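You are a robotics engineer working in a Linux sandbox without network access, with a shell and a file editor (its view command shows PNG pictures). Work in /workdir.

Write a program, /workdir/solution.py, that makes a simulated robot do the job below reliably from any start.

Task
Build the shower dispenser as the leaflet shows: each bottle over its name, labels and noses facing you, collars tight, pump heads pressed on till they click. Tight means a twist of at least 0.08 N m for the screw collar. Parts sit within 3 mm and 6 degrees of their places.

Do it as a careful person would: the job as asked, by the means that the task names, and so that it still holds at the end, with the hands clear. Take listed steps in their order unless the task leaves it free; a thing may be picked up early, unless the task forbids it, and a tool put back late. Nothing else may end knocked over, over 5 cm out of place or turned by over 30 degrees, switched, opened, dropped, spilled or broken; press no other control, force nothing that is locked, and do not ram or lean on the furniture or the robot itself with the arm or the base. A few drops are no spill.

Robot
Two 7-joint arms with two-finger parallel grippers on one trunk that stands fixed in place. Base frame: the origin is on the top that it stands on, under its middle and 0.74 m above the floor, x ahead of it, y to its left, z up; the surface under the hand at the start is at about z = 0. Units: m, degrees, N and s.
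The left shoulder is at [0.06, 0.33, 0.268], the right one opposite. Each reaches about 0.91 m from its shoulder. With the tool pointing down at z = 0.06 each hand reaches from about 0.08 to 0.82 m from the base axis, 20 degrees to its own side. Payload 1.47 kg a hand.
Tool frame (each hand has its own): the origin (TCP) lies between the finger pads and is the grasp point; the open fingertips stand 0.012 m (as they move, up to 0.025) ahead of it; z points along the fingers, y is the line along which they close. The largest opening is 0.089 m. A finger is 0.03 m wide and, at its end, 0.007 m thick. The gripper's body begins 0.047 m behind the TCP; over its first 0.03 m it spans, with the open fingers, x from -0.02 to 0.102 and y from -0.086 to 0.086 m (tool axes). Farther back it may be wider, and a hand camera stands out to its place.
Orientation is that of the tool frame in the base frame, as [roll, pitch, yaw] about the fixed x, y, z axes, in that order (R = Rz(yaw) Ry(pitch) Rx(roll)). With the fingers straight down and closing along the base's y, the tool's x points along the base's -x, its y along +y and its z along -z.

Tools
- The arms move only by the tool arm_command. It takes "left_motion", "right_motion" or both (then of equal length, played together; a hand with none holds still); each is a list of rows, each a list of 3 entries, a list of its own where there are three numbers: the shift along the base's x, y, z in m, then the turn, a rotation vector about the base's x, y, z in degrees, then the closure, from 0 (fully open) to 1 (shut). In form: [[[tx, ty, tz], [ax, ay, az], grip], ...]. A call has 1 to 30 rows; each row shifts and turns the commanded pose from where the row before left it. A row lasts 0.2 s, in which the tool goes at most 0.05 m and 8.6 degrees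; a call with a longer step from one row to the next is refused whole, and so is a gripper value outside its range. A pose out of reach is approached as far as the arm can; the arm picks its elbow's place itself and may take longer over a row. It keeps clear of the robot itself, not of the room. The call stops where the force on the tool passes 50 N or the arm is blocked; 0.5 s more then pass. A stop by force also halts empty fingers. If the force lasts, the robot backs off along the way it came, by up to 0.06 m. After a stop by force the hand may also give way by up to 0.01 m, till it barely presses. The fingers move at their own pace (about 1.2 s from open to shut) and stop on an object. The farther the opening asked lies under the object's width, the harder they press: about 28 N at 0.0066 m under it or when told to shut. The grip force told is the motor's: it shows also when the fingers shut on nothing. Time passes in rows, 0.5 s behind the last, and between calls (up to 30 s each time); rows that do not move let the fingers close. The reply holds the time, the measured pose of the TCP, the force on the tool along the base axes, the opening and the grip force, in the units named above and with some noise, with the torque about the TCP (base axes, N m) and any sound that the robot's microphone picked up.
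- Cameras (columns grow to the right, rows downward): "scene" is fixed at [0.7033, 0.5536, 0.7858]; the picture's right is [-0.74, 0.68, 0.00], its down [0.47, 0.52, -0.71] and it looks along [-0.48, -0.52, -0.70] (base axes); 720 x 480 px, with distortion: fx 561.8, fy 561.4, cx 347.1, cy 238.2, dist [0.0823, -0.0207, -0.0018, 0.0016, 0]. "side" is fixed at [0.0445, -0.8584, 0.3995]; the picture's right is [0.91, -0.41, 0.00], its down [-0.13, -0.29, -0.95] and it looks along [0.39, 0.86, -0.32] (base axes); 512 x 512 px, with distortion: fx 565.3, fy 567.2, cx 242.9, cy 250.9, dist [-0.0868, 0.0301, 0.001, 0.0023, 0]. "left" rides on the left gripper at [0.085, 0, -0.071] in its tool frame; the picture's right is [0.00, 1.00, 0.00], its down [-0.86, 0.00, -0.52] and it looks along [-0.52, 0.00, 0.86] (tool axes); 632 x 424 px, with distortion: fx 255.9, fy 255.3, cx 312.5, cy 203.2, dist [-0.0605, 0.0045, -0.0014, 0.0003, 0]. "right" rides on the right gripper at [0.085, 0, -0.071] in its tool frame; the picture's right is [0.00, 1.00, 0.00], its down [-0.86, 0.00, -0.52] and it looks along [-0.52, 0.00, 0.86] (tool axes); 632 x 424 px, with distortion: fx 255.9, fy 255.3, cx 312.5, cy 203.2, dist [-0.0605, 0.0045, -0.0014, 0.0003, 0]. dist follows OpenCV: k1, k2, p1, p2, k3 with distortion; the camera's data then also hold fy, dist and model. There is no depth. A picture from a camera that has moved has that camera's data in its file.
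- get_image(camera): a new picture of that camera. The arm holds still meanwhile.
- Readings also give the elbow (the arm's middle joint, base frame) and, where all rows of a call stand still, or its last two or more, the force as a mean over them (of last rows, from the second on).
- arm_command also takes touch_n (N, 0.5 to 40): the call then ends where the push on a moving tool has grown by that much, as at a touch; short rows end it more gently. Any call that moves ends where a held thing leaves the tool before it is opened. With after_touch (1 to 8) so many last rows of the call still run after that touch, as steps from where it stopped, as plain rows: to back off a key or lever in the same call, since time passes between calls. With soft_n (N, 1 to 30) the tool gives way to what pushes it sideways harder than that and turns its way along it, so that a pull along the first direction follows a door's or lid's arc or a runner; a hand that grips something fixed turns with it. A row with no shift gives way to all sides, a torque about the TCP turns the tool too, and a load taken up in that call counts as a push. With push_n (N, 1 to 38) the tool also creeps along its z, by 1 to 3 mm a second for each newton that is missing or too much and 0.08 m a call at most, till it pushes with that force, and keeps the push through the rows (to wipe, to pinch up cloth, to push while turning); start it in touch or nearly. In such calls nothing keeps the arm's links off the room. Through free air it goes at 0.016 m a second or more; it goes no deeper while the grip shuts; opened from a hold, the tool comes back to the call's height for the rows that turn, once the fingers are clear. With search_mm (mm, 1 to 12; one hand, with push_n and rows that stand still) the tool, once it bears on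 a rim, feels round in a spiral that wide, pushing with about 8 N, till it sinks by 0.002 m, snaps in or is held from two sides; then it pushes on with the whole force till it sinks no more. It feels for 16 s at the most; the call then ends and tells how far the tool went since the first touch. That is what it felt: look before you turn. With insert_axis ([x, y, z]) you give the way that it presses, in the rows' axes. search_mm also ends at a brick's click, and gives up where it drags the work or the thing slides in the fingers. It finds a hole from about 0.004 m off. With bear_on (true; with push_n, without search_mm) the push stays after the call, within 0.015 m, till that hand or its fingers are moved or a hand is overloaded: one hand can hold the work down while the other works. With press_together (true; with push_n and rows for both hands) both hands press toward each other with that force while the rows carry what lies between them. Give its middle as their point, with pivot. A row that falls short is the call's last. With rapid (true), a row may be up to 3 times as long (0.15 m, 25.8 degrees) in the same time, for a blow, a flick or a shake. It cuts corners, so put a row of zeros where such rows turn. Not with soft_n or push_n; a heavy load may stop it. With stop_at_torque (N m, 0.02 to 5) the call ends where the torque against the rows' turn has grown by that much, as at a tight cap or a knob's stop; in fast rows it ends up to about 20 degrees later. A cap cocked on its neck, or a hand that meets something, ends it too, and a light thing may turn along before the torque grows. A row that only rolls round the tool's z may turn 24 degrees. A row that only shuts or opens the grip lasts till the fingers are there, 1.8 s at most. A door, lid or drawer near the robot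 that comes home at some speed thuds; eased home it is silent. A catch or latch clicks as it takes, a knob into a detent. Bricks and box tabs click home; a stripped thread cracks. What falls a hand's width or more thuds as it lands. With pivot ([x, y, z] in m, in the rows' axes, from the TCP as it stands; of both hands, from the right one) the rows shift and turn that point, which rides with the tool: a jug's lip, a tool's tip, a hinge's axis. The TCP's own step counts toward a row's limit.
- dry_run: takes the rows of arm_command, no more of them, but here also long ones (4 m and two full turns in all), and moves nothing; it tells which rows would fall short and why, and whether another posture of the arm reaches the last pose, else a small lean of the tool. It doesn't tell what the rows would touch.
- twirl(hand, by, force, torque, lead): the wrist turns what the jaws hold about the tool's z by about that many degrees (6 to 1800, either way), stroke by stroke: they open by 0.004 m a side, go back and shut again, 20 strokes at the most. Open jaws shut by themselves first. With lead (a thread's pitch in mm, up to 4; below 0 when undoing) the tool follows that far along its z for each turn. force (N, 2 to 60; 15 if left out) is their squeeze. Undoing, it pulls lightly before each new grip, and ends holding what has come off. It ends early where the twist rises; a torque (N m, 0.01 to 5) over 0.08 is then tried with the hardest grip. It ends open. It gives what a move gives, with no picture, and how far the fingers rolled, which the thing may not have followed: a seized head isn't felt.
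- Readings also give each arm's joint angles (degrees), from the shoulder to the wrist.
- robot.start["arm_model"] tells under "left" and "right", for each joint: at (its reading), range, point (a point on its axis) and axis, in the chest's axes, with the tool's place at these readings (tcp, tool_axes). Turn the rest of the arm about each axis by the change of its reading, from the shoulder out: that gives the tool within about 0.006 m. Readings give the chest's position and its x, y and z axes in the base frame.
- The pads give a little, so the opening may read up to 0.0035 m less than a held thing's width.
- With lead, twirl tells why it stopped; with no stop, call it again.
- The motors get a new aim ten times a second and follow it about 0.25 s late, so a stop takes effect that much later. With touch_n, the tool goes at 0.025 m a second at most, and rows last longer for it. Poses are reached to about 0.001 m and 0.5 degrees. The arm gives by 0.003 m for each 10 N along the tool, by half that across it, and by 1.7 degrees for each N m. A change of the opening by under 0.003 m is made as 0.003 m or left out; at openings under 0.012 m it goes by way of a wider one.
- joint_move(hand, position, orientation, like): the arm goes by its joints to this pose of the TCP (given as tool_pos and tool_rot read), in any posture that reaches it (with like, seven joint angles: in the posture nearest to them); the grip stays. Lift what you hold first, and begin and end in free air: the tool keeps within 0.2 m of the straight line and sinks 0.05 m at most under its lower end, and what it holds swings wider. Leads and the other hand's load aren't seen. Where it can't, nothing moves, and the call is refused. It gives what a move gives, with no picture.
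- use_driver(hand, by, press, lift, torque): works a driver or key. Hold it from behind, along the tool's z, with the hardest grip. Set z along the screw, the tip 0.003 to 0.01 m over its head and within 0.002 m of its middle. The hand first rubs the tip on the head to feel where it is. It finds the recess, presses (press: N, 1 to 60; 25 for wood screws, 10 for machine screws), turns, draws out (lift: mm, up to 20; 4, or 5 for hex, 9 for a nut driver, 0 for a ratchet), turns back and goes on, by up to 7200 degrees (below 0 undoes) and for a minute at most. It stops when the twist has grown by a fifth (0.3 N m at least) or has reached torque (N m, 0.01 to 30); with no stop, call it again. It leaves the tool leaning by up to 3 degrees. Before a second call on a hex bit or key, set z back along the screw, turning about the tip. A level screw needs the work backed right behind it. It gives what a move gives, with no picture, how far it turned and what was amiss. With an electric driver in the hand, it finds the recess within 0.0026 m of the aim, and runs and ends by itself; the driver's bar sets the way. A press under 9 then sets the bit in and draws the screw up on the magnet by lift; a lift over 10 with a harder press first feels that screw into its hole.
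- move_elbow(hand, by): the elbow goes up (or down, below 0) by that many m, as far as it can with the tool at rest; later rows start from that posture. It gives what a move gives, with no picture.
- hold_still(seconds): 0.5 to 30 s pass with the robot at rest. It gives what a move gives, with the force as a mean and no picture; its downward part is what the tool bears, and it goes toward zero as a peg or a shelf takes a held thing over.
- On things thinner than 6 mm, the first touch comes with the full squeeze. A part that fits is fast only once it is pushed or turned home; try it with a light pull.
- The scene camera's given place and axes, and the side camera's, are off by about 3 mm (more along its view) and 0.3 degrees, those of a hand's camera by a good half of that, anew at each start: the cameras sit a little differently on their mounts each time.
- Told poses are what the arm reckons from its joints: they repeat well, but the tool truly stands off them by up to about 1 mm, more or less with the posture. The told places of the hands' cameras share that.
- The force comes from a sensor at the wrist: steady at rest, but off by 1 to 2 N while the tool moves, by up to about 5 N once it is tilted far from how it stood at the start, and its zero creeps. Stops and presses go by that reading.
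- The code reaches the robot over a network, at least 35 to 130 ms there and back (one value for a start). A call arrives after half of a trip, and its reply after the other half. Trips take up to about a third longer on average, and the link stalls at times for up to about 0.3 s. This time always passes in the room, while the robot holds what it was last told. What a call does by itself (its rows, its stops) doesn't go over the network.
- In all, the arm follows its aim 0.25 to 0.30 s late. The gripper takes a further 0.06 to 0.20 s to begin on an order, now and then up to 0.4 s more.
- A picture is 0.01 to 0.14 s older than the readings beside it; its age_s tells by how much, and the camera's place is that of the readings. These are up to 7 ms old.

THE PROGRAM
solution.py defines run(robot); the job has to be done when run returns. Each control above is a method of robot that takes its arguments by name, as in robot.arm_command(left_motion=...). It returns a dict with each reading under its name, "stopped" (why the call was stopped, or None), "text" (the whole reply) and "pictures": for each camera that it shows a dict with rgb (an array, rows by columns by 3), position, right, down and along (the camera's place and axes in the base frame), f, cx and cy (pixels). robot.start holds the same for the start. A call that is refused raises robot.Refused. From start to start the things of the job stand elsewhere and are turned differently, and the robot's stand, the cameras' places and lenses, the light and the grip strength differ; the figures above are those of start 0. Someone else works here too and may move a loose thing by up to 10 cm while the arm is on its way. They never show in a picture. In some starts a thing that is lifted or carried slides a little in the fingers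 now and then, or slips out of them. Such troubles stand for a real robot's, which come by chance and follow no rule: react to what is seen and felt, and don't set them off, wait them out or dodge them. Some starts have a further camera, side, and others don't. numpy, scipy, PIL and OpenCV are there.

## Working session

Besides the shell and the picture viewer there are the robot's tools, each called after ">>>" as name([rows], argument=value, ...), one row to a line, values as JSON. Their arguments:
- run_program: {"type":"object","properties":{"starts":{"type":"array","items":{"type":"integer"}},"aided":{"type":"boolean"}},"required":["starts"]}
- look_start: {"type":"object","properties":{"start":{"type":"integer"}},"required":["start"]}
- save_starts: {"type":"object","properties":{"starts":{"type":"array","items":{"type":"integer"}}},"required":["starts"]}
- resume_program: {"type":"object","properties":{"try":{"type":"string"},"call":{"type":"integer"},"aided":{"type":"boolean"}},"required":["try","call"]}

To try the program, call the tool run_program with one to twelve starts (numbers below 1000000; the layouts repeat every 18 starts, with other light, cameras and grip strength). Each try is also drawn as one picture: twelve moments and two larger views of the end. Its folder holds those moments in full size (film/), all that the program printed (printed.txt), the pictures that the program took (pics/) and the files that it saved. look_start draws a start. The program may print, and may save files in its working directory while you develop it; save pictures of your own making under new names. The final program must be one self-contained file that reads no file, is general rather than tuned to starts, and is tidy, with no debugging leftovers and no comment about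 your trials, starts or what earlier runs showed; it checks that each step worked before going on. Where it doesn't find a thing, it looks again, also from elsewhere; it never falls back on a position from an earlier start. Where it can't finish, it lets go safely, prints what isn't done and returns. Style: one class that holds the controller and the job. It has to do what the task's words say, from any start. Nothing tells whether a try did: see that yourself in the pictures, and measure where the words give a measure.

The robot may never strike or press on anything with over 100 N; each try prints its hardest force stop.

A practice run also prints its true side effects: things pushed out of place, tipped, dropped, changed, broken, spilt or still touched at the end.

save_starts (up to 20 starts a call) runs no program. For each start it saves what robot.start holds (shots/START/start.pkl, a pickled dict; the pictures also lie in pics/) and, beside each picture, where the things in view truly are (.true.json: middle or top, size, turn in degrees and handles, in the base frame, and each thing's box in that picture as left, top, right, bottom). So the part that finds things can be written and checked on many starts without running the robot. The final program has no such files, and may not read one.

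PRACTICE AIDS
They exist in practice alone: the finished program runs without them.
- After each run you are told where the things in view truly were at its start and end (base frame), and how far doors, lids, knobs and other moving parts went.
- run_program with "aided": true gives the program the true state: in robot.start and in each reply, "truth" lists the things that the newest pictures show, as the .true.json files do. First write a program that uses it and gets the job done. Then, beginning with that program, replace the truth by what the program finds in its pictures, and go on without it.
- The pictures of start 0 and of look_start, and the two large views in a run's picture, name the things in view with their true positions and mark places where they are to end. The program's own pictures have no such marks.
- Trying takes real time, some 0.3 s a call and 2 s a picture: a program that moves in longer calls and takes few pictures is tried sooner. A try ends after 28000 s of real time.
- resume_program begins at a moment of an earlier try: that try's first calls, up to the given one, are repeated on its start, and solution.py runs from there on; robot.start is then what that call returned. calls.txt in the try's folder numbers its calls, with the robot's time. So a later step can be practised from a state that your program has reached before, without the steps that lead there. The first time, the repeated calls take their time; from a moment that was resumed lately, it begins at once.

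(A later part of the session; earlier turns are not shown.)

```bash
cd /workdir && cat src/c_search.py
```

```text
def new_thing(kind, pose):
    return Record(kind=kind, shape=SHAPES[kind], pose=pose, quality=0.0, seen=0.0, slot=None, done=False,
                  clicked=False, sure=kind not in BOTTLES, failures=0)


def new_hand(pose, opening):
    return Record(kind="hand", shape=hand_shape(int(np.clip(round(opening / MM), 0, 89))), pose=pose)


def table_tint(view):
    """The colour of the bare table top in a view, or None where too little of it shows."""
    spots = np.stack(np.meshgrid(np.arange(0.12, 0.5, 0.01), np.arange(-0.5, 0.5, 0.01), 0), -1).reshape(-1, 3)
    pixels = project(view, spots)
    shades = sample(view.image, pixels[None])[0][in_picture(view, pixels)] + 1
    red, blue = shades[:, 0] / shades[:, 1], shades[:, 2] / shades[:, 1]
    shades = shades[(red > 0.98) & (red < 1.32) & (blue > 0.6) & (blue < 0.93) & (abs(shades[:, 1] - 170) < 20)]
    return np.median(shades / shades.mean(1, keepdims=True), axis=0) if len(shades) > 100 else None


def table_side(views, side):
    """How far the table top reaches to one side: where the views agree that its brightness ends."""
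    reaches = np.arange(0.42, 0.78, 0.005)
    spots = np.stack(np.meshgrid(np.arange(0, 0.4, 0.01), side * reaches, 0), -1)[:, :, 0]
    falls, counts = np.zeros(len(reaches) - 2), 50
    for view in views:
        pixels = project(view, spots)
        light = np.log(sample(view.image, pixels).mean(2) + 20)
        seen = in_picture(view, pixels) & (carry(view.inward, spots)[..., 2] > 0.1)
        both = seen[:-2] & seen[2:]
        falls += (np.clip(light[:-2] - light[2:], -0.2, 0.2) * both).sum(1)
        counts += both.sum(1)
    return side * reaches[1 + np.argmax(falls / counts)]


def cloths(views):
    """The gaudy cloths that lie about on the table, as low blocks."""
    spots = np.stack(np.meshgrid(np.arange(*TABLE[0], 0.01), np.arange(*TABLE[1], 0.01), 0.02), -1)[:, :, 0]
    votes = np.zeros(spots.shape[:2])
    for view in views:
        pixels = project(view, spots)
        seen = in_picture(view, pixels) & (carry(view.inward, spots)[..., 2] > 0.1)
        votes += np.where(sample(view.maps["gaudy"], pixels) > 128, 1.5, -1) * seen
    labels, count = ndimage.label(ndimage.binary_opening(ndimage.uniform_filter(votes, 3) > 0.1, iterations=3))
    patches = [spots[ndimage.binary_dilation(labels == label + 1)] for label in range(count)]
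    return [Record(kind="cloth", pose=np.eye(4), shape=shape([solid("gaudy", patch - 0.02 * Z, patch + 0.04 * Z)]))
            for patch in patches if len(patch) > 90]


def hide(view, things):
    """Notes in a view how far off the known things are, and which colour they show."""
    rows, columns = view.image.shape[:2]
    pixels = np.stack(np.meshgrid(np.arange(1.5, columns, 4), np.arange(1.5, rows, 4)), -1)
    lens = np.vstack([np.c_[np.diag(view.focal), view.centre], Z])
    flat = cv2.undistortPoints(pixels.reshape(-1, 1, 2), lens, view.dist).reshape(-1, 2)
    rays = np.c_[flat, np.ones(len(flat))]
    depth, colour = np.full(len(rays), np.inf), np.full(len(rays), "", "U8")
    for thing in things + view.arms:
        frame = inverse(view.inward @ thing.pose)
        for piece in thing.shape.solids:
            hit = pierce(piece, frame[:3, 3], rays @ frame[:3, :3].T)
            colour[hit < depth] = "print" if thing.kind == "leaflet" else piece.colour
            depth = np.minimum(depth, hit)
    view.depth, view.shown = depth.reshape(pixels.shape[:2]), colour.reshape(pixels.shape[:2])
    view.limits = {}


def likeness(view, colour, points):
    """How likely the picture shows a colour at each point, and whether it can tell there at all."""
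    if colour not in view.limits:
        alike = np.isin(view.shown, (colour, "print") + LOOK_ALIKE.get(colour, ()))
        view.limits[colour] = ndimage.minimum_filter(np.where(alike, 0, view.depth + 0.012), 2)
    pixels = project(view, points)
    seen = in_picture(view, pixels)
    column, row = (np.where(seen, pixels[..., axis] + 0.5, 0).astype(int) for axis in (0, 1))
    depth = points @ view.inward[2, :3] + view.inward[2, 3]
    seen &= (depth > 0.02) & (depth < view.limits[colour][row // 4, column // 4])
    return view.maps[colour][row, column] / 255, seen


def hints(views, gaudy, colour, width, heights, count):
    """The places where the views agree best on a patch of some colour and width; gaudy things count for little."""
    cell = 0.006
    grid = np.stack(np.meshgrid(*(np.arange(*span, cell) for span in TABLE), heights, indexing="ij"), -1)
    votes, voters = np.zeros(grid.shape[:3]), np.full(grid.shape[:3], 0.7)
    for view in views:
        value, seen = likeness(view, colour, grid)
        votes += np.where(seen, np.sqrt(value), 0)
        voters += seen
    agreed = (votes / voters) ** 2
    blur = np.array([width, width, 0]) / cell
    patch = ndimage.gaussian_filter(agreed, blur / 4) - ndimage.gaussian_filter(agreed, blur * 0.8)
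    patch[gap(gaudy, grid[:, :, 0].reshape(-1, 3) * (1, 1, 0), 0.04).reshape(grid.shape[:2]) < 0.02] *= 0.15
    patch[(grid[..., 0] > 0.67) | (abs(grid[..., 1]) > 0.57)] = -1
    places = []
    for _ in range(count):
        place = grid[np.unravel_index(np.argmax(patch), patch.shape)]
        places.append(place)
        patch[np.linalg.norm((grid - place) * (1, 1, 0.5), axis=-1) < 0.015 + 0.4 * width] = -1
    return places


def probes(form, margin):
    """For each colour of a shape: points just inside it and just outside it, and their normals."""
    total = sum(np.sqrt(piece.area) for piece in form.solids)
    groups = []
    for piece in (p for p in form.solids if p.colour in COLOURS):
        skin = strew(piece, int(90 * np.sqrt(piece.area) / total))
        normals = unit(np.exp((skin @ piece.planes[:, :3].T + piece.planes[:, 3]) / margin) @ piece.planes[:, :3])
        bare = gap([Record(shape=form, pose=np.eye(4))], skin + margin * normals) > 0.3 * margin
        groups.append((piece.colour, (skin - 0.001 * normals)[bare], (skin + margin * normals)[bare], normals[bare]))
    for hole in form.mouths:
        spots = (hole.corners[::6] + 2 * hole.middle) / 3
        groups.append(("dark", spots, spots, np.tile(hole.facing, (len(spots), 1))))
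    return {colour: [np.vstack([g[i] for g in groups if g[0] == colour]) for i in (1, 2, 3)]
            for colour in {g[0] for g in groups}}


def rate(groups, turns, origins, views):
    """For many poses, how well a thing covers its colours in the views and no more than that."""
    sums = np.zeros((4, len(turns)))
    for colour, group in groups.items():
        inner, outer, normals = ((turns @ points.T).transpose(0, 2, 1) for points in group)
        inner, outer = inner + origins[:, None], outer + origins[:, None]
        for view in views:
            facing = (normals * unit(view.camera[:3, 3] - inner)).sum(-1)
            for row, points, counts in ((0, inner, facing > -0.2), (2, outer, abs(facing) < 0.4)):
                value, seen = likeness(view, colour, points)
                sums[row] += (value * (seen & counts)).sum(1)
                sums[row + 1] += (counts * np.where(seen, 1, 0.25)).sum(1)
    return sums[0] / (sums[1] + 1) - 0.7 * sums[2] / (sums[3] + 1)


def resting_turns(kind, chance, count):
    """Random ways for a thing to stand or lie, and a few ways to lean."""
    hull = ConvexHull(SHAPES[kind].corners)
    faces = hull.points[hull.simplices]
    area = np.linalg.norm(np.cross(faces[:, 1] - faces[:, 0], faces[:, 2] - faces[:, 0]), axis=1)
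    below = hull.equations[chance.choice(len(area), count, p=area / area.sum()), :3]
    below[-count // 4:] = unit(below[-count // 4:] + chance.normal(0, 0.5, (count // 4, 3)))
    below[:count if kind in FLAT + ("bar",) else count // 4] = -Z
    tip = unit(np.cross(below, -Z) + 1e-9 * X) * np.arccos(np.clip(-below[:, 2:], -1, 1))
    yaws = np.radians(chance.normal(-90, 15, count) if kind == "leaflet" else chance.uniform(0, 360, count))
    return (Rotation.from_rotvec(np.outer(yaws, Z)) * Rotation.from_rotvec(tip)).as_matrix()


def ground(place, things):
    """Height of what lies under a place."""
    drops = [place[2]]
    for thing in things:
        frame = inverse(thing.pose)
        drops += [pierce(piece, carry(frame, place), -frame[None, :3, 2])[0] for piece in thing.shape.solids
                  if piece.colour != "peg"]
    return place[2] - min(drops)


def swarm(kind, place, views, known):
    """The best rated poses of a thing that rests near a place."""
    form, chance, count = SHAPES[kind], CHANCE, 1000
    groups = probes(form, 0.003 + 0.06 * form.radius)
    floor = 0 if kind in FLAT else ground(place + 0.004 * Z, known)
    free = np.array([1, 1, kind not in FLAT])
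    turns = resting_turns(kind, chance, count)
    origins = place - turns @ form.solids[0].middle + chance.normal(0, 0.3 * form.radius, (count, 3))
    origins[:, 2] = floor - (turns[:, 2] @ form.corners.T).min(1)
    kept = (np.zeros((0, 3, 3)), np.zeros((0, 3)), np.zeros(0))
    for fineness in 0.8 ** np.arange(10):
        lowest = (turns[:, 2] @ form.corners.T).min(1) + origins[:, 2]
        origins[:, 2] += np.clip(lowest, max(floor - 0.035, 0), floor + 0.01) - lowest
        scores = rate(groups, turns, origins, views)
        turns, origins, scores = (np.concatenate(pair) for pair in zip(kept, (turns, origins, scores)))
        leaders = distinct(form, turns, origins, scores, int(6 + 24 * fineness ** 2))
        kept = (turns[leaders], origins[leaders], scores[leaders])
        parents = np.repeat(leaders, 200 // len(leaders))
        spins = chance.normal(0, 0.3 * fineness, (len(parents), 3)) * (Z if kind in FLAT else 1)
        middles = origins[parents] + turns[parents] @ form.solids[0].middle
        turns = Rotation.from_rotvec(spins).as_matrix() @ turns[parents]
        origins = middles - turns @ form.solids[0].middle
        origins += chance.normal(0, 0.13 * form.radius * fineness, origins.shape) * free
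    return [(score, shift(origin) @ turn(Rotation.from_matrix(axes).as_rotvec(degrees=True)))
            for axes, origin, score in zip(*kept)]


def distinct(form, turns, origins, scores, count):
    """Indices of the best poses that differ clearly from all better ones."""
    chosen, scores = [], scores.copy()
    while len(chosen) < count and np.isfinite(scores.max()):
        best = np.argmax(scores)
        chosen.append(best)
        relative = turns[best].T @ turns
        about = np.arctan2(relative[:, 1, 0], relative[:, 0, 0])
        scores[(relative[:, 2, 2] > 0.95) & (np.cos(about * form.symmetry) >= np.cos(0.35 * form.symmetry))
               & (np.linalg.norm(origins - origins[best], axis=1) < 0.4 * form.radius)] = -np.inf
    return np.array(chosen)


def stored_poses(kind, things):
    """Where the boards keep the pumps and the bar."""
    if kind == "pump":
        return [t.pose @ shift(x, 0.07, 0.13) for t in things if t.kind == "pump board"
            for x in (-0.055, 0, 0.055)]
    return [t.pose @ shift(0, y, 0.016) for t in things if (kind, t.kind) == ("bar", "bottle board")
            for y in (-0.045, 0.045)]


def views_of(place, views, count=6):
    """The nearest views that have a place in the picture."""
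    showing = [v for v in views if in_picture(v, project(v, place), 10) and carry(v.inward, place)[2] > 0.02]
    return sorted(showing, key=lambda v: np.linalg.norm(v.camera[:3, 3] - place))[:count]


def try_pose(kind, pose, views, known):
    """A thing fitted to the views from a guessed pose; its quality tells how well it fits."""
    thing = new_thing(kind, pose)
    prior = LEVEL if kind in FLAT else FREE
    if kind == "bar":
        prior = spread(20, 20, 10, 2, 4, 20)
    reaches = (22, 16, 12, 9, 6, 4) if kind in FLAT[1:] else WIDE if kind in FLAT else (8, 6, 4, 3, 2, 2)
    thing.quality = fit([thing], views, known, [prior], reaches)[0]
    if kind not in FLAT + ("bar",):
        skin = skin_of(thing)
        standing = thing.pose[2, 2] > 0.98
        hollow = [t for t in known if standing and (t.kind == "holder" or t.slot is not None) and t.kind != kind]
        hover = min(skin[:, 2].min(), max(gap(hollow, skin).min(), 0),
                    gap([t for t in known if all(t is not other for other in hollow)], skin).min())
        thing.quality *= np.interp(hover, (-0.01, -0.003, 0.003, 0.007), (0.3, 1, 1, 0.6))
    thing.quality *= is_new(thing, known)
    return thing


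def is_new(thing, known):
    """Whether a thing is another one than the known things of its kind."""
    twins = [other for other in known if other.kind == thing.kind]
    return gap(twins, carry(thing.pose, thing.shape.solids[0].middle[None]))[0] > 0.003


def best_near(kind, place, views, known, guesses=()):
    """The thing of a kind that fits the views best near a place."""
    poses = list(guesses)
    if kind in BOTTLES and place[2] > 0.12:
        leans = [np.eye(4)] * 2 + [turn(turn(Z, toward)[:3, 0], 13) for toward in range(0, 360, 60)]
        poses += [shift(place) @ lean @ turn(Z, yaw + 22 * (index % 2)) @ shift(0, 0, -0.135)
                  for index, lean in enumerate(leans) for yaw in (0, 45)]
    else:
        rated = swarm(kind, place, views, known)
        poses += [pose for score, pose in rated if score >= 0.6 * rated[0][0]]
    return max((try_pose(kind, pose, views, known) for pose in poses or [shift(place)]), key=lambda t: t.quality)


def polish(thing, views, known):
    """The best of a thing and its fits from shifted, turned and flipped poses."""
    if thing.shape.radius > 0.1:
        nudges = [shift(axis * size * thing.shape.radius)
                  for size in (0.7, -0.7, 0.4, -0.4, 0.15, -0.15) for axis in (X, Y)]
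    else:
        nudges = [turn(X, 180), turn(Y, 180)] + [turn(axis, by) for axis in (X, Y, Z) for by in (20, -20, 50, -50)]
    for nudge in nudges:
        pivot = shift(thing.shape.middle * Z)
        other = try_pose(thing.kind, thing.pose @ pivot @ nudge @ inverse(pivot), views, known)
        thing = other if other.quality > thing.quality else thing
    return thing


def search(kind, views, known, gaudy, wanted=1):
    """Up to so many things of a kind that the views show apart from the known things."""
    for view in views:
        hide(view, known)
    found, taken = [], []
    for place in [place for sign in SIGNS[kind] for place in hints(views, gaudy, *sign)]:
        near = views_of(place, views)
        if len(near) > 1:
            found.append(best_near(kind, place, near, known))
    for thing in sorted(found, key=lambda t: -t.quality):
        if len(taken) < wanted and is_new(thing, taken):
            taken.append(polish(thing, views_of(middle_of(thing), views, 8), known + taken))
    return taken
```

```bash
cd /workdir && cat src/f_see.py
```

```text
    # Seeing

    def picture(self, hand):
        """A view from a hand's camera."""
        shot = self.robot.get_image(camera=hand)["pictures"][hand]
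        told = shift(shot["position"])
        told[:3, :3] = Rotation.from_matrix(np.transpose([shot["right"], shot["down"], shot["along"]])).as_matrix()
        camera = told @ self.trims[hand]
        view = Record(hand=hand, told=told, camera=camera, inward=inverse(camera), dist=np.array(shot["dist"], float),
                      focal=np.array([shot["f"], shot["fy"]]), centre=np.array([shot["cx"], shot["cy"]]),
                      image=cv2.GaussianBlur(shot["rgb"].astype(np.float32), (0, 0), 0.6),
                      arms=self.body(hand)[:1] + self.body(partner(hand)))
        tint = None if self.surveys else table_tint(view)
        self.tints[hand] += [] if tint is None else [tint]
        self.sort_colours(view)
        return view

    def sort_colours(self, view):
        balance = TABLE_TINT / np.median(self.tints[view.hand] or [TABLE_TINT], axis=0)
        view.maps = colour_maps(view.image * balance.astype(np.float32))

    def look_from(self, hand, poses):
        """Pictures from those of some tool poses that the arm can get to."""
        views = []
        self.park(partner(hand))
        if hand not in self.loads and self.opening(hand) < 0.08:
            self.rise(hand)
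            self.jaws(hand, 0.089)
        for pose in poses:
            if self.reach(hand, pose):
                views.append(self.picture(hand))
        return views

    def outlook(self, hand, part, azimuth, slant, nearest):
        """The nearest free tool pose with a clear view of a part from some direction, and its posture."""
        place, obstacles = carry(part.pose, part.shape.solids[0].middle), self.obstacles(hand)
        axes = down(azimuth, slant - CAMERA_SLANT)
        sight = (axes @ turn(Y, -CAMERA_SLANT))[:3, 2]
        screens = [thing for thing in self.without(part) if thing.slot is None or part is not self.holder]
        if blocked(place - 0.3 * sight, place[None], screens)[0]:
            return None
        for distance in np.arange(nearest, 0.36, 0.03):
            pose = shift(place - distance * sight) @ axes @ shift(-CAMERA_PLACE)
            joints = posture(self.arms[hand], pose)
            if joints is not None and self.room(hand, joints, pose, obstacles) > 0.024:
                return Record(pose=pose, azimuth=azimuth, distance=distance, roll=joints[6])
        return None

    def circle(self, part, hands=None):
        """Close pictures of a part from three sides."""
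        nearest = 0.16 + 0.6 * part.shape.radius
        for hand in hands or self.hands_for(middle_of(part)):
            self.park(partner(hand))
            options = [self.outlook(hand, part, azimuth, 36, nearest) for azimuth in range(0, 360, 30)]
            triples = list(itertools.combinations(sorted(filter(None, options), key=lambda o: o.roll), 3))
            if triples:
                best = max(triples, key=lambda three: min(b.roll - a.roll for a, b in itertools.pairwise(three)) ** 0.3
                           / (0.1 + sum(o.distance for o in three)) / (1 + (three[2].roll - three[0].roll) / 700))
                backward = abs(best[2].roll - self.joints(hand)[6]) < abs(best[0].roll - self.joints(hand)[6])
                views = self.look_from(hand, [o.pose for o in best[::-1 if backward else 1]])
                if len(views) > 1:
                    return views
        part.failures += 1
        raise RuntimeError(f"no camera gets a close view of the {part.kind}")

    def survey(self):
        """Looks over the whole table and finds the things of the job."""
        views = []
        for hand in HANDS:
            self.rise(hand)
        for hand, side in zip(HANDS, (1, -1)):
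            height = 0.36 + (0.1 if hand in self.loads else 0)
            views += self.look_from(hand, [shift(x, side * y, height) @ down(side * yaw)
                                           for x, y, yaw in SURVEYS[self.surveys % 2]])
        self.park("right")
        for view in views:
            self.sort_colours(view)
        self.sides, self.cloths = self.sides or [table_side(views, side) for side in (-1, 1)], cloths(views)
        self.find_things(views)
        self.surveys += 1
        for kind in COUNTS:
            if self.missing(kind) and (self.surveys == 1 or kind in ("holder", "leaflet", "pump board")):
                raise RuntimeError(f"a {kind} wasn't found")
        if not self.calibrated:
            self.calibrate(views)

    def missing(self, kind):
        return COUNTS[kind] - sum(thing.kind == kind for thing in self.things)

    def confirm(self, thing, views):
        """Tells whether the views surely show a known thing at its place; the empty holder's pockets are too alike."""
        again = try_pose(thing.kind, thing.pose, views_of(middle_of(thing), views, 8), self.without(thing))
        if thing is self.holder:
            return again.quality > 0.18 and any(part.slot is not None for part in self.things)
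        there = again.quality > max(LEAST_QUALITY[thing.kind], 0.6 * thing.seen, 0.2)
        if there and thing.slot is None:
            thing.pose = again.pose
        return there

    def find_things(self, views):
        """Keeps the known things that the views still show, and searches for the others."""
        held = [load.thing for load in self.loads.values()]
        loose = [thing for thing in self.without(*held) if thing.kind in COUNTS and not thing.done]
        doubtful = [thing for thing in loose if not self.confirm(thing, views)]
        self.things = self.without(*doubtful)
        self.decoys += [thing for thing in doubtful if thing.failures]
        for kind in COUNTS:
            wanted = self.missing(kind)
            if wanted:
                obstacles = [thing for thing in doubtful if thing.kind == kind and kind in FLAT[1:]]
                for thing in (self.candidates(kind, views, wanted) + obstacles)[:wanted]:
                    self.adopt(thing)
            if kind == "bottle board" and not self.calibrated:
                flat = [thing for thing in self.things if thing.kind in FLAT[:3]]
                if flat:
                    fit(flat, views, self.things, [LEVEL] * len(flat), (4, 3, 2, 2), trims=self.trims)

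    def candidates(self, kind, views, wanted):
        """Things of a kind that the views show, the likeliest first."""
        known = [thing for thing in self.things if kind != "holder" or thing.slot is None]
        found, guesses = [], stored_poses(kind, known)
        if self.surveys and self.holder and kind in self.steps_left()[0]:
            guesses += [moved(self.seat(kind, self.slot_for(kind)), rise * Z) for rise in (0, 0.012, 0.026)]
        for pose in guesses:
            thing = try_pose(kind, pose, views_of(pose[:3, 3], views, 8), known + found)
            found += [thing] * bool(thing.quality > LEAST_QUALITY[kind])
        if len(found) < wanted:
            decoys = [middle_of(decoy) for decoy in self.decoys if decoy.kind == kind]
            for thing in search(kind, views, known + found, self.cloths, wanted - len(found) + len(decoys) + 1):
                thing.quality *= 0.75 if gap(self.cloths, middle_of(thing)[None])[0] < 0 else 1
                if thing.quality > LEAST_QUALITY[kind]:
                    thing.quality *= 0.75 ** sum(np.linalg.norm(middle_of(thing) - place) < 0.025 for place in decoys)
                    found.append(thing)
        return sorted(found, key=lambda thing: -thing.quality)

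    def adopt(self, thing):
        """Notes a found thing; a holder that is found again keeps its front and its parts."""
        thing.seen = thing.quality
        if thing.kind == "holder":
            if self.holder:
                thing.pose = thing.pose @ turn(Z, 180 * (thing.pose[:3, 0] @ self.holder.pose[:3, 0] < 0))
                self.move(self.holder, thing.pose)
            self.holder = thing
        self.things.append(thing)

    def move(self, thing, pose):
        """Notes a thing's new pose; what sits in the holder goes along with it."""
        for part in self.things if thing is self.holder else ():
            if part.slot is not None:
                part.pose = pose @ inverse(thing.pose) @ part.pose
        thing.pose = pose

    def calibrate(self, views):
        """Finds how the cameras sit on the hands."""
        for hand in HANDS:
            views = views + self.view_holder(hand)
        things = [thing for thing in self.things if thing.kind in FLAT[:3] + ("green", "brown", "bar")]
        fit(things, views, self.things, [LEVEL if thing.kind in FLAT else FREE for thing in things], (4, 3, 2, 2, 2),
            trims=self.trims)
        self.calibrated = True

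    def view_holder(self, hand):
        """Measures the empty holder from close by and finds which side bears the names; returns the views.

        The last view has to show it by itself, since it may have been moved between the views.
        """
        holder, views = self.holder, self.circle(self.holder, [hand])
        for some in (views, views[-1:], views):
            self.check(holder, some, LEVEL, WIDE, 0.26)
        if not face_forward(holder, views, self.without(holder)):
            raise RuntimeError("the names on the holder can't be made out")
        return views

    def study(self, part):
        """Measures a loose part from close by, following it if it has been moved.

        A faint outline will do where it lies just where the earlier views had it.
        """
        known = self.without(part)
        for _ in range(3):
            views, before = self.circle(part), middle_of(part)
            for view in views:
                hide(view, known)
            place = carry(part.pose, part.shape.solids[0].middle)
            found = polish(best_near(part.kind, place, views, known, [part.pose]), views, known)
            if found.quality < LEAST_QUALITY[part.kind] + 0.05:
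                found = max([found] + search(part.kind, views, known, self.cloths),
                            key=lambda thing: thing.quality * (np.linalg.norm(middle_of(thing) - before) < 0.12))
            strayed = np.linalg.norm(middle_of(found) - before)
            if found.quality < LEAST_QUALITY[part.kind] and (found.quality < 0.19 or strayed > 0.004):
                break
            part.pose, part.quality = found.pose, found.quality
            if strayed < 0.04:
                self.settle(part, views)
                if part.kind in BOTTLES and part.pose[2, 2] > 0.9:
                    part.sure = self.read_label(part, views)
                return
        self.things = known
        self.decoys.append(part)
        raise RuntimeError(f"a {part.kind} isn't where it seemed to be")

    def settle(self, part, views):
        """Sets a part plumb where the pictures allow that as well."""
        flip = turn(X, 180 * (part.pose[2, 2] < 0))
        pivot = shift(part.shape.middle * Z) @ flip
        plumb = new_thing(part.kind, upright(part.pose @ pivot) @ inverse(pivot))
        if angle(plumb.pose[:3, 2], part.pose[:3, 2]) < 0.12 / part.shape.radius:
            quality = fit([plumb], views, self.without(part), [spread(5, 5, 5, 0.05, 0.05, 10)], (3, 2, 2))[0]
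            if quality > 0.92 * part.quality:
                part.pose = plumb.pose

    def read_label(self, bottle, views):
        """Finds the labelled face of a standing bottle; tells whether that is sure."""
        hand, views, yaw = views[0].hand, list(views), heading(bottle.pose[:3, 0])
        options = [self.outlook(hand, bottle, yaw + side, 52, 0.19)
                   or self.outlook(hand, bottle, yaw + side + 25, 48, 0.19)
                   or self.outlook(hand, bottle, yaw + side - 25, 48, 0.19) for side in SQUARE]
        for option in sorted(filter(None, options), key=lambda o: o.roll * -np.sign(self.joints(hand)[6])):
            if face_forward(bottle, views, self.without(bottle), last_look=False):
                break
            views += self.look_from(hand, [option.pose])
        return face_forward(bottle, views, self.without(bottle))

    def measure(self, thing, views, prior, reaches=(6, 4, 3, 2, 2), least=0.17, guesses=()):
        """Measures a thing anew; tells whether the views show it about where it was, or near one of some guesses."""
        trials = [new_thing(thing.kind, pose) for pose in (thing.pose, *guesses)]
        qualities = [fit([trial], views, self.without(thing), [prior], reaches)[0] for trial in trials]
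        if max(qualities) >= least:
            self.move(thing, trials[np.argmax(qualities)].pose)
        return max(qualities) >= least

    def check(self, thing, views, prior, reaches=(6, 4, 3, 2, 2), least=0.17, guesses=()):
        if not self.measure(thing, views, prior, reaches, least, guesses):
            raise RuntimeError(f"the {thing.kind} isn't where it was")

    def check_load(self, hand, views):
        """Measures how a part sits in the fingers; it may have slid or turned in them."""
        load, tool, trials = self.loads[hand], self.tool(hand), []
        part, spin = load.thing, 6 if load.thing.kind == "head" else 0.5
        fall = tool @ shift((load.offset @ load.grip.contact)[:3, 3]) @ turn(Y, heading(-tool[2, (2, 0)]) / 2)
        held, slid, loose = (spread(across, 0.35, downward, 0.6, tip, spin)
                             for across, downward, tip in ((0.6, 0.6, 1.5), (0.8, 4, 6), (3, 4, 12)))
        guesses = [(held, 0, 0, 1.15), (loose, 0.003, 0, 0.85)] + [(slid, by * MM, 0, 1) for by in (-5, 0, 5, 11)]
        if part.kind == "head":
            guesses += [(slid, 0, sign * yaw, 0.95) for yaw in (12, 25, 40) for sign in (1, -1)]
        for prior, slide, yaw, trust in guesses:
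            thing = new_thing(part.kind, moved(part.pose, slide * fall[:3, 2]) @ turn(Z, yaw))
            reaches = (5, 4, 3, 2, 2) if prior is held else (10, 7, 5, 3, 2, 2)
            trials.append((trust * fit([thing], views, self.without(part), [prior], reaches, fall)[0], thing.pose))
        quality, part.pose = max(trials, key=lambda trial: trial[0])
        load.offset = inverse(tool) @ part.pose
        return quality
```

```bash
cd /workdir && cat src/c_print.py && grep -n "SIGNS\b" -A14 src/b_shapes.py | head -50 && grep -n "LEAST_QUALITY" -A3 src/b_shapes.py | head && cat rs.py nf.py
```

```text
def print_strength(face, half_width, half_height, views, others):
    """How strongly lines of print show on a face (its z is the normal); None where no view tells."""
    grid = np.stack(np.meshgrid(*(np.arange(-half, half + 1) for half in (half_width, half_height)), 0), -1)[:, :, 0]
    points, readings = carry(face, grid * MM), []
    for view in views:
        eye, pixels = view.camera[:3, 3], project(view, points)
        steps = np.diff(pixels[:2, :2], axis=0)[0, 0], np.diff(pixels[:2, :2], axis=1)[0, 0]
        detail = abs(np.linalg.det(steps)) / np.linalg.norm(steps[1])
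        if unit(eye - face[:3, 3]) @ face[:3, 2] < 0.3 or detail < 0.35 or not in_picture(view, pixels).all():
            continue
        hidden = blocked(eye, points.reshape(-1, 3), others + view.arms).reshape(points.shape[:2])
        clear = ndimage.minimum_filter(~hidden, 15)
        if clear.mean() > 0.4:
            light = sample(view.image, pixels).mean(2)
            lines = ndimage.gaussian_filter(light, (1, 2.5)) - ndimage.gaussian_filter(light, (3.5, 2.5))
            lines -= ndimage.gaussian_filter(lines, (4, 0))
            strength = 100 * np.sqrt(np.mean(lines[clear] ** 2)) / (light[clear].mean() + 30)
            readings.append((detail * clear.mean(), strength))
    if readings:
        return np.mean([strength for detail, strength in readings if detail > 0.7 * max(readings)[0]])
    return None


def face_forward(thing, views, others, last_look=True):
    """Turns a bottle's or the holder's frame so that its print is at -y; tells whether that is sure.

    Only after the last look does an unseen face count as printed, and only if the others are clearly plain.
    """
    if thing.kind == "holder":
        face, size, doubtful = shift(0, -0.0345, 0.035), (90, 7), 3.0
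    else:
        face, size, doubtful = shift(0, -0.023, 0.058) @ turn(X, 90), (10, 33), 1.1
    poses = [thing.pose @ turn(Z, yaw) for yaw in np.arange(0, 360, 360 / thing.shape.symmetry)]
    strengths = [print_strength(pose @ face, *size, views, others) for pose in poses]
    ranks = np.array([doubtful if strength is None else max(strength, doubtful / 4) for strength in strengths])
    thing.pose = poses[np.argmax(ranks)]
    second, first = np.sort(ranks)[-2:]
    if strengths[np.argmax(ranks)] is None:
        return last_look and first > 2.4 * second
    return first > (1.55 if last_look else 2.5) * second


68:SIGNS = {
69-    "leaflet": [("white", 0.15, (0.03, 0.08), 4)], "holder": [("slate", 0.09, LOW, 2)],
70-    "pump board": [("board", 0.14, LOW, 6)], "bottle board": [("board", 0.1, LOW, 6)],
71-    "bar": [("dark", 0.024, (0.01, 0.022), 8)],
72-    "green": [("green", 0.046, ANY, 2)], "brown": [("brown", 0.046, ANY, 4)],
73-    "cream": [("cream", 0.046, ANY, 6), ("dark", 0.017, (0.138,), 3)], "pump": [("black", 0.014, ANY, 6)],
74-    "collar": [("gold", 0.032, ANY, 7), ("dark", 0.02, (0.02, 0.032), 4)], "head": [("black", 0.024, ANY, 7)],
75-}
76-TABLE = ((0.06, 0.76), (-0.62, 0.62))
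77-
78-
79-def project(view, points):
80-    """Pixel places of points in a view."""
81-    local = carry(view.inward, points)
82-    flat = local[..., :2] / np.maximum(local[..., 2:], 1e-3)
# python rs.py RUN [k..]: repeats find_things offline on the k-th survey of a run
from st import *
import re,glob
def surveys(run):
    out=[];cur=None
    for l in open(f'/workdir/runs/{run}/log.txt'):
        if '> survey' in l: cur=[]
        elif '> find_things' in l and cur is not None: out.append(cur); cur=None
        elif cur is not None and '. picture' in l: cur.append(int(l.split()[0]))
    return out
def redo(run,ns):
    V=[view(run,n) for n in ns]; m=restore(M(Fake()),V[-1].state); old=list(m.things); t0=time.time(); m.cloths=cloths(V); m.find_things(V)
    T={(t['name'],tuple(t['centre'])):t for v in V for t in v.truth if 'centre' in t and t['name'] in KIND}.values()
    for t in m.things:
        if all(t is not o for o in old):
            c=[np.linalg.norm(middle_of(t)-o['centre']) for o in T if KIND[o['name']]==t.kind]
            print(' ',t.kind,middle_of(t)*1e3,'q%.2f'%t.quality,'err %.0f'%(1e3*min(c)) if c else '')
    print('  cpu %.0f'%(time.time()-t0)); return m,V
if __name__=='__main__':
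    S=surveys(sys.argv[1])
    for k in sys.argv[2:]: print(k); redo(sys.argv[1],S[int(k)])
# python nf.py RUN k kind : why a survey misses a thing
from rs import *
run,k,kind=sys.argv[1],int(sys.argv[2]),sys.argv[3]
V=[view(run,n) for n in surveys(run)[k]]; m=restore(M(Fake()),V[-1].state); m.cloths=cloths(V); m.find_things(V)
T={(t['name'],tuple(t['centre'])):t for v in V for t in v.truth if 'centre' in t and KIND.get(t['name'])==kind}.values()
known=[t for t in m.things if t.kind!=kind or min(np.linalg.norm(middle_of(t)-o['centre']) for o in T)<.02]
for v in V: hide(v,known)
H=[p for s in SIGNS[kind] for p in hints(V,m.cloths,*s)]
for o in T:
    c=np.array(o['centre'])
    if any(t.kind==kind and np.linalg.norm(middle_of(t)-c)<.02 for t in known): continue
    print('missed',c*1e3,o['tilt'],'hints',[int(1e3*np.linalg.norm(p-c)) for p in H])
    near=views_of(c,V); t=best_near(kind,c,near,known); print(' at truth q%.2f'%t.quality,(middle_of(t)-c)*1e3); t=polish(t,views_of(c,V,8),known); print(' polished q%.2f'%t.quality,(middle_of(t)-c)*1e3,'tilt %.0f'%angle(t.pose[:3,2],Z))
    a=np.hstack([draw(v,[],[],c,30,150) for v in near])
    for v in near: v.rgb=np.dstack([v.maps[SIGNS[kind][0][0]]]*3)
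    cv2.imwrite('/tmp/plan.png',np.vstack([a,np.hstack([draw(v,[t],known,c,30,150) for v in near])]))
```

```bash
cd /workdir && sed -n 1,330p src/g_job.py
```

```text
    # Handling

    def way_to_grip(self, part):
        """The best way to take up a part, if there is any: best so that it can be fitted at once."""
        options, best = [], None
        for grip in GRIPS[part.kind] + pinches(part):
            tool = part.pose @ grip.frame
            tilt = angle(tool[:3, 2], -Z)
            gaze = angle((tool @ turn(Y, -CAMERA_SLANT))[:3, 2], -Z)
            cost = grip.cost + tilt / 25 + max(gaze - 40, 0) / 12 + 3 * abs(tool[2, 1])
            cost += CHANCE.uniform(0, 2 * part.failures)
            options += [(cost + 3 * rank + 5 * (not final), hand, grip, final)
                        for final in {False, grip.final and part.sure}
                        for rank, hand in enumerate(self.hands_for(middle_of(part)))
                        if tilt < (62 if grip.rest is None else 70)]
        for cost, hand, grip, final in sorted(options, key=lambda option: option[0]):
            if best and best.cost <= cost:
                break
            way, offset = self.approach(hand, part, grip, self.without(part)), inverse(grip.frame)
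            if way and not (best and best.cost <= cost + way.cost):
                way.cost, way.final = cost + way.cost, final
                if self.seating(hand, part, offset) is not None if final else self.detour(hand, part, offset, grip):
                    best = way
        return best

    def detour(self, hand, part, offset, grip):
        """The move that gets a badly held part ready for a better grip, if there is any."""
        if self.free_place(hand, part, offset, grip.rest) is not None:
            return self.set_down
        small = part.kind in ("pump", "collar", "head")
        if small and grip.rest is None and self.meeting(hand, part, offset, grip.width):
            return self.hand_over
        return None

    def approach(self, hand, part, grip, others):
        """How wide the jaws can open on their way to a grip, and how tight that gets; None if too tight."""
        tool = part.pose @ grip.frame
        shut = new_hand(tool, grip.width + 0.002)
        skin = skin_of(shut)
        if skin[:, 2].min() < 0.0005 or min(gap([part], skin).min(), gap([shut], skin_of(part)).min()) < 0:
            return None
        closed, least = self.stance(hand, tool, grip.width, others), 0.002 / (1 + part.failures)
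        if closed < least or self.stance(hand, moved(tool, 0.012 * Z), grip.width, others) < least / 2:
            return None

        def room_above(rise):
            return self.stance(hand, moved(tool @ shift(0, 0, -0.07), rise), grip.width + 0.02, others + [part])

        def leads_out(way):
            rooms = (room_above(rise * way) for rise in np.arange(0.04, 0.3, 0.04))
            return any(room > 0.02 for room in itertools.takewhile(lambda room: room > 0.002, rooms))

        open_above = leads_out(Z)
        if room_above(0) < 0.004 or not (open_above or any(map(leads_out, ways_up(tool)))):
            return None
        for spare in (0.024, 0.016, 0.01, 0.006):
            poses = [new_hand(tool @ shift(0, 0, -back), grip.width + spare) for back in (0, 0.015, 0.03, 0.05)]
            room = min(closed, clearance(poses, others))
            if room > least and min(gap([part], skin_of(pose)).min() for pose in poses) > 0.001:
                cost = max(0.006 - room, 0) / 0.003 + (0.024 - spare) / 0.012 + 4 * (not open_above)
                return Record(hand=hand, grip=grip, opening=grip.width + spare,
                              cost=cost + 3 * (gap(self.cloths, skin).min() < 0))
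        return None

    def shut_in(self, part, choice, others, tightness):
        """Tells whether the way to each of a choice of grips is tighter than given."""
        ways = (self.approach(hand, part, grip, others) for grip in choice for hand in HANDS
                if (part.pose @ grip.frame)[2, 2] < -0.47)
        return not any(way and way.cost < tightness for way in ways)

    def take(self, part, way):
        """Grips a part where it lies and lifts it clear."""
        hand = way.hand
        part.failures += 1
        self.park(partner(hand))
        self.jaws(hand, way.opening)
        before = part.pose @ way.grip.frame @ shift(0, 0, -0.07)
        self.travel(hand, before)
        view = self.picture(hand)
        if part.failures < 3 and in_sight(part, view, self.without(part)) > 0.5:
            self.check(part, [view], spread(0.7, 0.7, 0.3, 0.1, 0.1, 1), (4, 3, 2, 2), 0.45 * part.quality)
        self.close_on(hand, part, way)
        self.loads[hand].origin = part.pose
        self.glide(hand, moved(self.tool(hand), lift_of(part) * Z), 0.01)
        if part.kind != "pump" and not self.way_up(hand):
            self.glide(hand, before, 0.005)
        part.failures -= 1

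    def close_on(self, hand, part, way):
        """Brings the fingers round a part and shuts them on it."""
        goal, width = part.pose @ way.grip.frame, way.grip.width
        self.glide(hand, goal @ shift(0, 0, -0.06))
        self.lower(hand, goal)
        bumped = not alike(self.tool(hand), goal, 0.003, 5)
        if bumped:
            self.barred.append((hand, goal))
        else:
            self.jaws(hand, 0)
        if bumped or not (width - 0.005 if way.final else width / 2) < self.opening(hand) < width + 0.003:
            self.jaws(hand, way.opening)
            self.glide(hand, goal @ shift(0, 0, -0.07), 0.01)
            raise RuntimeError(f"the {hand} hand didn't get hold of a {part.kind}")
        offset = inverse(self.tool(hand)) @ part.pose
        offset[1, 3] -= (offset @ way.grip.contact)[1, 3]
        self.loads[hand] = Record(thing=part, offset=offset, final=way.final, grip=way.grip, origin=None)

    def let_go(self, hand):
        """Opens the jaws and draws them off what they held."""
        load = self.loads.pop(hand)
        self.jaws(hand, load.grip.width + 0.01)
        self.glide(hand, self.tool(hand) @ shift(0, 0, -0.07 if load.thing.kind in BOTTLES else -0.045), 0.008)

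    def free_spots(self, hand, others, radius, girth):
        """Spots on the bare table, well apart, for a thing of some greatest and least half width; the best first."""
        across = np.arange(self.sides[0] + 0.07 + radius, self.sides[1] - 0.07 - radius, 0.02)
        spots = np.stack(np.meshgrid(np.arange(0.18, 0.47, 0.02), across, 0.004), -1).reshape(-1, 3)
        room = gap(others, spots, 0.05 + radius) - girth
        reach = np.linalg.norm(spots - self.arms[hand].points[0] * (1, 1, 0), axis=1)
        merit = room - 0.15 * abs(reach - 0.3) - 0.3 * np.maximum(0.23 - spots[:, 0], 0)
        merit -= 0.3 * np.maximum(0.3 - abs(spots[:, 1:2] - self.sides).min(1), 0)
        usable = (room > 0.012) & (reach < 0.7) & (gap(self.cloths, spots, 0.1) > 0.07)
        while usable.any():
            spot = spots[usable][np.argmax(merit[usable])]
            usable &= np.linalg.norm(spots - spot, axis=1) > 0.043
            yield spot * (1, 1, 0)

    def free_place(self, hand, part, offset, rest):
        """A pose on the bare table in which a hand can put a part down: upright, if no other rest is given."""
        others, margin = self.without(part) + self.cloths, 0 if hand in self.loads else 0.003
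        lengthwise = part.kind in LONG_PINCHES and rest is not None
        next_grips = [grip for grip in GRIPS[part.kind] if lengthwise and grip.cost < 4]
        rest = np.eye(4) if rest is None else rest
        lack = 0.0015 - clearance([new_hand(rest @ inverse(offset), 0.024)], [])
        if (part.kind == "pump" and not next_grips) or lack > 0.006 - 2 * margin:
            return None
        radius = np.linalg.norm(carry(rest, part.shape.corners)[:, :2], axis=1).max()
        spots = self.free_spots(hand, others, radius, radius if radius < 0.05 else 0.02)
        for spot, yaw in itertools.product(spots, range(0, 360, 20)):
            pose = shift(spot + max(lack, 0) * Z) @ turn(Z, yaw) @ rest
            tool = pose @ inverse(offset)
            wrist = carry(tool, -0.25 * Z) - self.arms[hand].points[0]
            if np.linalg.norm(wrist) < 0.26 + margin or gap(others, carry(pose, part.shape.skin)).min() < 0.01:
                continue
            if self.stance(hand, tool, 0.06, others) < 0.001 or any(
                    self.stance(hand, above, 0.089, others) < 0.014 + margin
                    for above in (tool @ shift(0, 0, -0.07), moved(tool, 0.025 * Z), moved(tool, 0.15 * Z))):
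                continue
            if not next_grips or not self.shut_in(new_thing(part.kind, pose), next_grips, others, 1.2):
                return pose
        return None

    def set_down(self, hand):
        """Puts what a hand holds on a free place of the table, or else back where it came from."""
        load = self.loads[hand]
        part, place = load.thing, self.free_place(hand, load.thing, load.offset, load.grip.rest)
        if place is None:
            place, part.failures = load.origin, part.failures + 1
        if place is None:
            raise RuntimeError(f"there is no room to set the {part.kind} down")
        self.travel(hand, moved(place, (lift_of(part) + 0.028) * Z) @ inverse(load.offset))
        self.check_load(hand, [self.picture(hand)])
        goal = place @ inverse(load.offset)
        if not self.lower(hand, moved(goal, (lift_of(part) + 0.013) * Z), 4):
            self.lower(hand, moved(goal, -0.006 * Z), 4)
        if self.tool(hand)[2, 3] > goal[2, 3] + 0.012:
            self.barred.append((hand, goal))
            self.glide(hand, moved(goal, (lift_of(part) + 0.04) * Z), 0.008)
            raise RuntimeError(f"something is in the way of the {part.kind}")
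        self.let_go(hand)

    def lay_down(self, hand):
        """Lowers what a hand holds, just where it is, till it rests on something."""
        self.lower(hand, moved(self.tool(hand), -self.tool(hand)[2, 3] * Z), 4)
        self.let_go(hand)

    def meeting(self, giver, part, offset, width):
        """Where and how the other hand can take a part over so as to fit it."""
        taker, others = partner(giver), self.without(part)
        giving = [new_hand(shift(Z) @ inverse(offset), width + spare) for spare in (0, 0.01)]
        for grip in sorted((grip for grip in GRIPS[part.kind] if grip.final), key=lambda g: g.cost + 9 * g.frame[2, 2]):
            taking = [new_hand(shift(Z) @ grip.frame @ shift(0, 0, -back), grip.width + spare)
                      for back, spare in ((0, 0), (0, 0.016), (0.015, 0.016))]
            if clearance(taking, giving) < 0.002 or self.seating(taker, part, inverse(grip.frame)) is None:
                continue
            across = along((0, 0, 0), Y if giver == "right" else -Y) @ inverse(
                along((0, 0, 0), giving[0].pose[:3, 2] - grip.frame[:3, 2]))
            for place, roll in itertools.product(MEETING_PLACES, range(0, 360, 30)):
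                pose = shift(place) @ turn(Y, roll) @ across
                tools = pose @ inverse(offset), pose @ grip.frame
                if max(tool[2, 2] for tool in tools) < 0.2 and all(
                        self.stance(hand, tool @ shift(0, 0, -back), 0.05, others) > 0.022
                        for hand, tool in zip((giver, taker), tools) for back in (0, 0.07)) and self.stance(
                        taker, tools[1] @ shift(0, 0, -0.09), 0.05, self.body(giver, tools[0])) > 0.027:
                    return Record(pose=pose, grip=grip, opening=grip.width + 0.016, final=True)
        return None

    def hand_over(self, giver):
        """Passes a part to the other hand, which takes it the right way up; sets it down if it sits too badly."""
        taker, load = partner(giver), self.loads[giver]
        part = load.thing
        self.check_load(giver, [self.picture(giver)])
        way = self.meeting(giver, part, load.offset, load.grip.width)
        if way is None:
            self.set_down(giver)
            return
        self.travel(giver, way.pose @ inverse(load.offset))
        self.jaws(taker, way.opening)
        self.travel(taker, part.pose @ way.grip.frame @ shift(0, 0, -0.09))
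        self.glide(taker, part.pose @ way.grip.frame @ shift(0, 0, -0.06))
        self.check_load(giver, [self.picture(hand) for hand in HANDS])
        self.close_on(taker, part, way)
        self.let_go(giver)
        self.park(giver)

    def rakings(self, part):
        """Ways to drag a part into more room, best with the shut fingertips behind its far edge, else on its top."""
        others, skin, hands = self.without(part), skin_of(part) + 0.002 * Z, self.hands_for(middle_of(part))
        pulls = [0.05 * turn(Z, toward)[:3, 0] for toward in ROUND]
        pulls = [pull for pull in pulls
                 if all(gap(others, skin + share * pull).min() > -0.001 for share in (0.3, 0.6, 1))]
        pulls.sort(key=lambda pull: -gap(others, middle_of(part) + 0.1 * Z + np.outer((1, 2, 3), pull), 0.12).sum())
        for hook, pull, piece, hand in itertools.product((1, 0), pulls[:5], part.shape.solids, hands):
            spot = foremost(carry(part.pose, piece.corners), Z - 10 * hook * pull) - hook * (0.16 * pull + 0.004 * Z)
            room, tool = self.fingertip_pose(hand, part, spot, pull)
            if room > 0.002:
                yield hand, tool, pull

    def fingertip_pose(self, hand, part, spot, pull):
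        """The most room that a shut hand can have while its tip goes from a spot along a pull, and its pose."""
        most, best, pose, others = -1, np.zeros(3), None, self.without(part)
        for count in range(240):
            angles = CHANCE.uniform((-50, 0, 0), (50, 65, 360)) if count < 120 else CHANCE.normal(best, 7)
            axes = down(heading(-pull) + angles[0], angles[1]) @ turn(Z, angles[2])
            tool = shift(spot - foremost(carry(axes, ring(fingertip(0) / MM, 15, 7)), -Z)) @ axes
            room = clearance([new_hand(moved(tool, 0.005 * Z), 0)], [part])
            for share, rise in RAKING:
                if room > most:
                    room = min(room, self.stance(hand, moved(tool, share * pull + rise * Z), 0, others) - 0.08 * rise)
            if room > most:
                most, best, pose = room, angles, tool
        return most, pose

    def rake(self, part, hand, tool, pull):
        """Drags a part out of a place where it can't be gripped."""
        self.park(partner(hand))
        self.jaws(hand, 0)
        self.travel(hand, moved(tool, 1.5 * pull + 0.05 * Z))
        if not any(self.lower(hand, moved(tool, share * pull + 0.008 * Z)) for share in (1, 0)):
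            self.lower(hand, moved(tool, -0.005 * Z), 3)
            self.glide(hand, moved(self.tool(hand), pull), 0.002, push_n=4, insert_axis=[0, 0, -1])
            part.pose = moved(part.pose, 0.6 * pull)
        for share, rise in ((1, 0.008), (1.5, 0.05)):
            self.glide(hand, moved(tool, share * pull + rise * Z), 0.005)

    def pick_up(self, kinds):
        """Takes up one of the loose parts of some kinds, first those that stand and lie near."""
        loose = [thing for thing in self.things if thing.kind in kinds and thing.slot is None]
        for part in sorted(loose, key=lambda thing: 9 * thing.failures - (thing.pose[2, 2] > 0.9)
                           + np.linalg.norm(middle_of(thing) - middle_of(self.holder))):
            self.study(part)
            way = self.way_to_grip(part)
            if way:
                return self.take(part, way)
            part.failures += 1
        for part in loose:
            for raking in self.rakings(part):
                return self.rake(part, *raking)
        raise RuntimeError(f"there is no {'way to grip a' if loose else 'loose'} {' or '.join(kinds)}")

    def fetch(self, kinds):
        """Gets a part of some kinds into a hand that can fit it; returns that hand."""
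        for _ in range(13):
            hand, load = next(iter(self.loads.items()), (None, None))
            if hand is None:
                self.pick_up(kinds)
            elif load.final and self.seating(hand, load.thing, load.offset) is not None:
                return hand
            else:
                (self.detour(hand, load.thing, load.offset, load.grip) or self.set_down)(hand)
        raise RuntimeError(f"no hand gets a good grip on a {' or '.join(kinds)}")

    # The job

    def seated(self, kind, slot):
        return next((thing for thing in self.things if thing.kind == kind and thing.slot == slot), None)

    def slot_for(self, kind):
        if kind in BOTTLES:
            return BOTTLES.index(kind)
        return 1 if kind == "bar" else next(slot for slot in range(3) if self.seated(kind, slot) is None)

    def support(self, kind, slot):
        """The thing that a part is centred on."""
        return self.seated({"pump": BOTTLES[slot], "collar": "pump", "head": "pump"}.get(kind), slot) or self.holder

    def seat(self, kind, slot):
        """The pose in which a part comes to rest."""
        pose, support = self.holder.pose @ shift(POCKETS[slot] * MM, 0, SEATS[kind]), self.support(kind, slot)
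        if support is not self.holder:
            pose[:2, 3] = carry(support.pose, (SEATS[kind] - support.pose[2, 3]) * Z)[:2]
        return pose

    def seating(self, hand, part, offset):
        """How a hand has to turn a part about its axis to fit it; None if it can't."""
        seat, others = self.seat(part.kind, self.slot_for(part.kind)), self.without(part)
        turns = [turn(Z, yaw) for yaw in range(0, 360, {0: 15, 2: 180}.get(part.shape.symmetry, 360))]
        width = GRIPS[part.kind][0].width + 0.01
        for spin in sorted(turns, key=lambda spin: (seat @ spin @ inverse(offset))[0, 0]):
            tool = seat @ spin @ inverse(offset)
            hover = moved(tool, ENTRIES[part.kind][0] * Z)
            if tool[2, 2] < -0.7 and all(self.stance(hand, pose, width, others) > least for pose, least in (
                    (tool, 0.001), (hover, 0.004), (moved(hover @ shift(0, 0, -0.05), 0.05 * Z), 0.019))):
                return spin
        return None

    def place_holder(self):
        """Slides the holder round on the table till it has room and its names face the robot."""
        for hand in list(self.loads):
            self.set_down(hand)
        self.make_room(slide_path(self.holder, self.without(self.holder))[-1])
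        for _ in range(7):
            path = slide_path(self.holder, self.without(self.holder))
            if alike(self.holder.pose, path[-1], 0.04, 2):
                return self.make_room(self.holder.pose)
            self.slide_holder(path)
        raise RuntimeError("the holder doesn't face the robot")

    def holder_grip(self, path):
        """The hand and the grip across the middle pocket that get farthest along a path, and how far."""
        best, others = None, self.without(self.holder)
```

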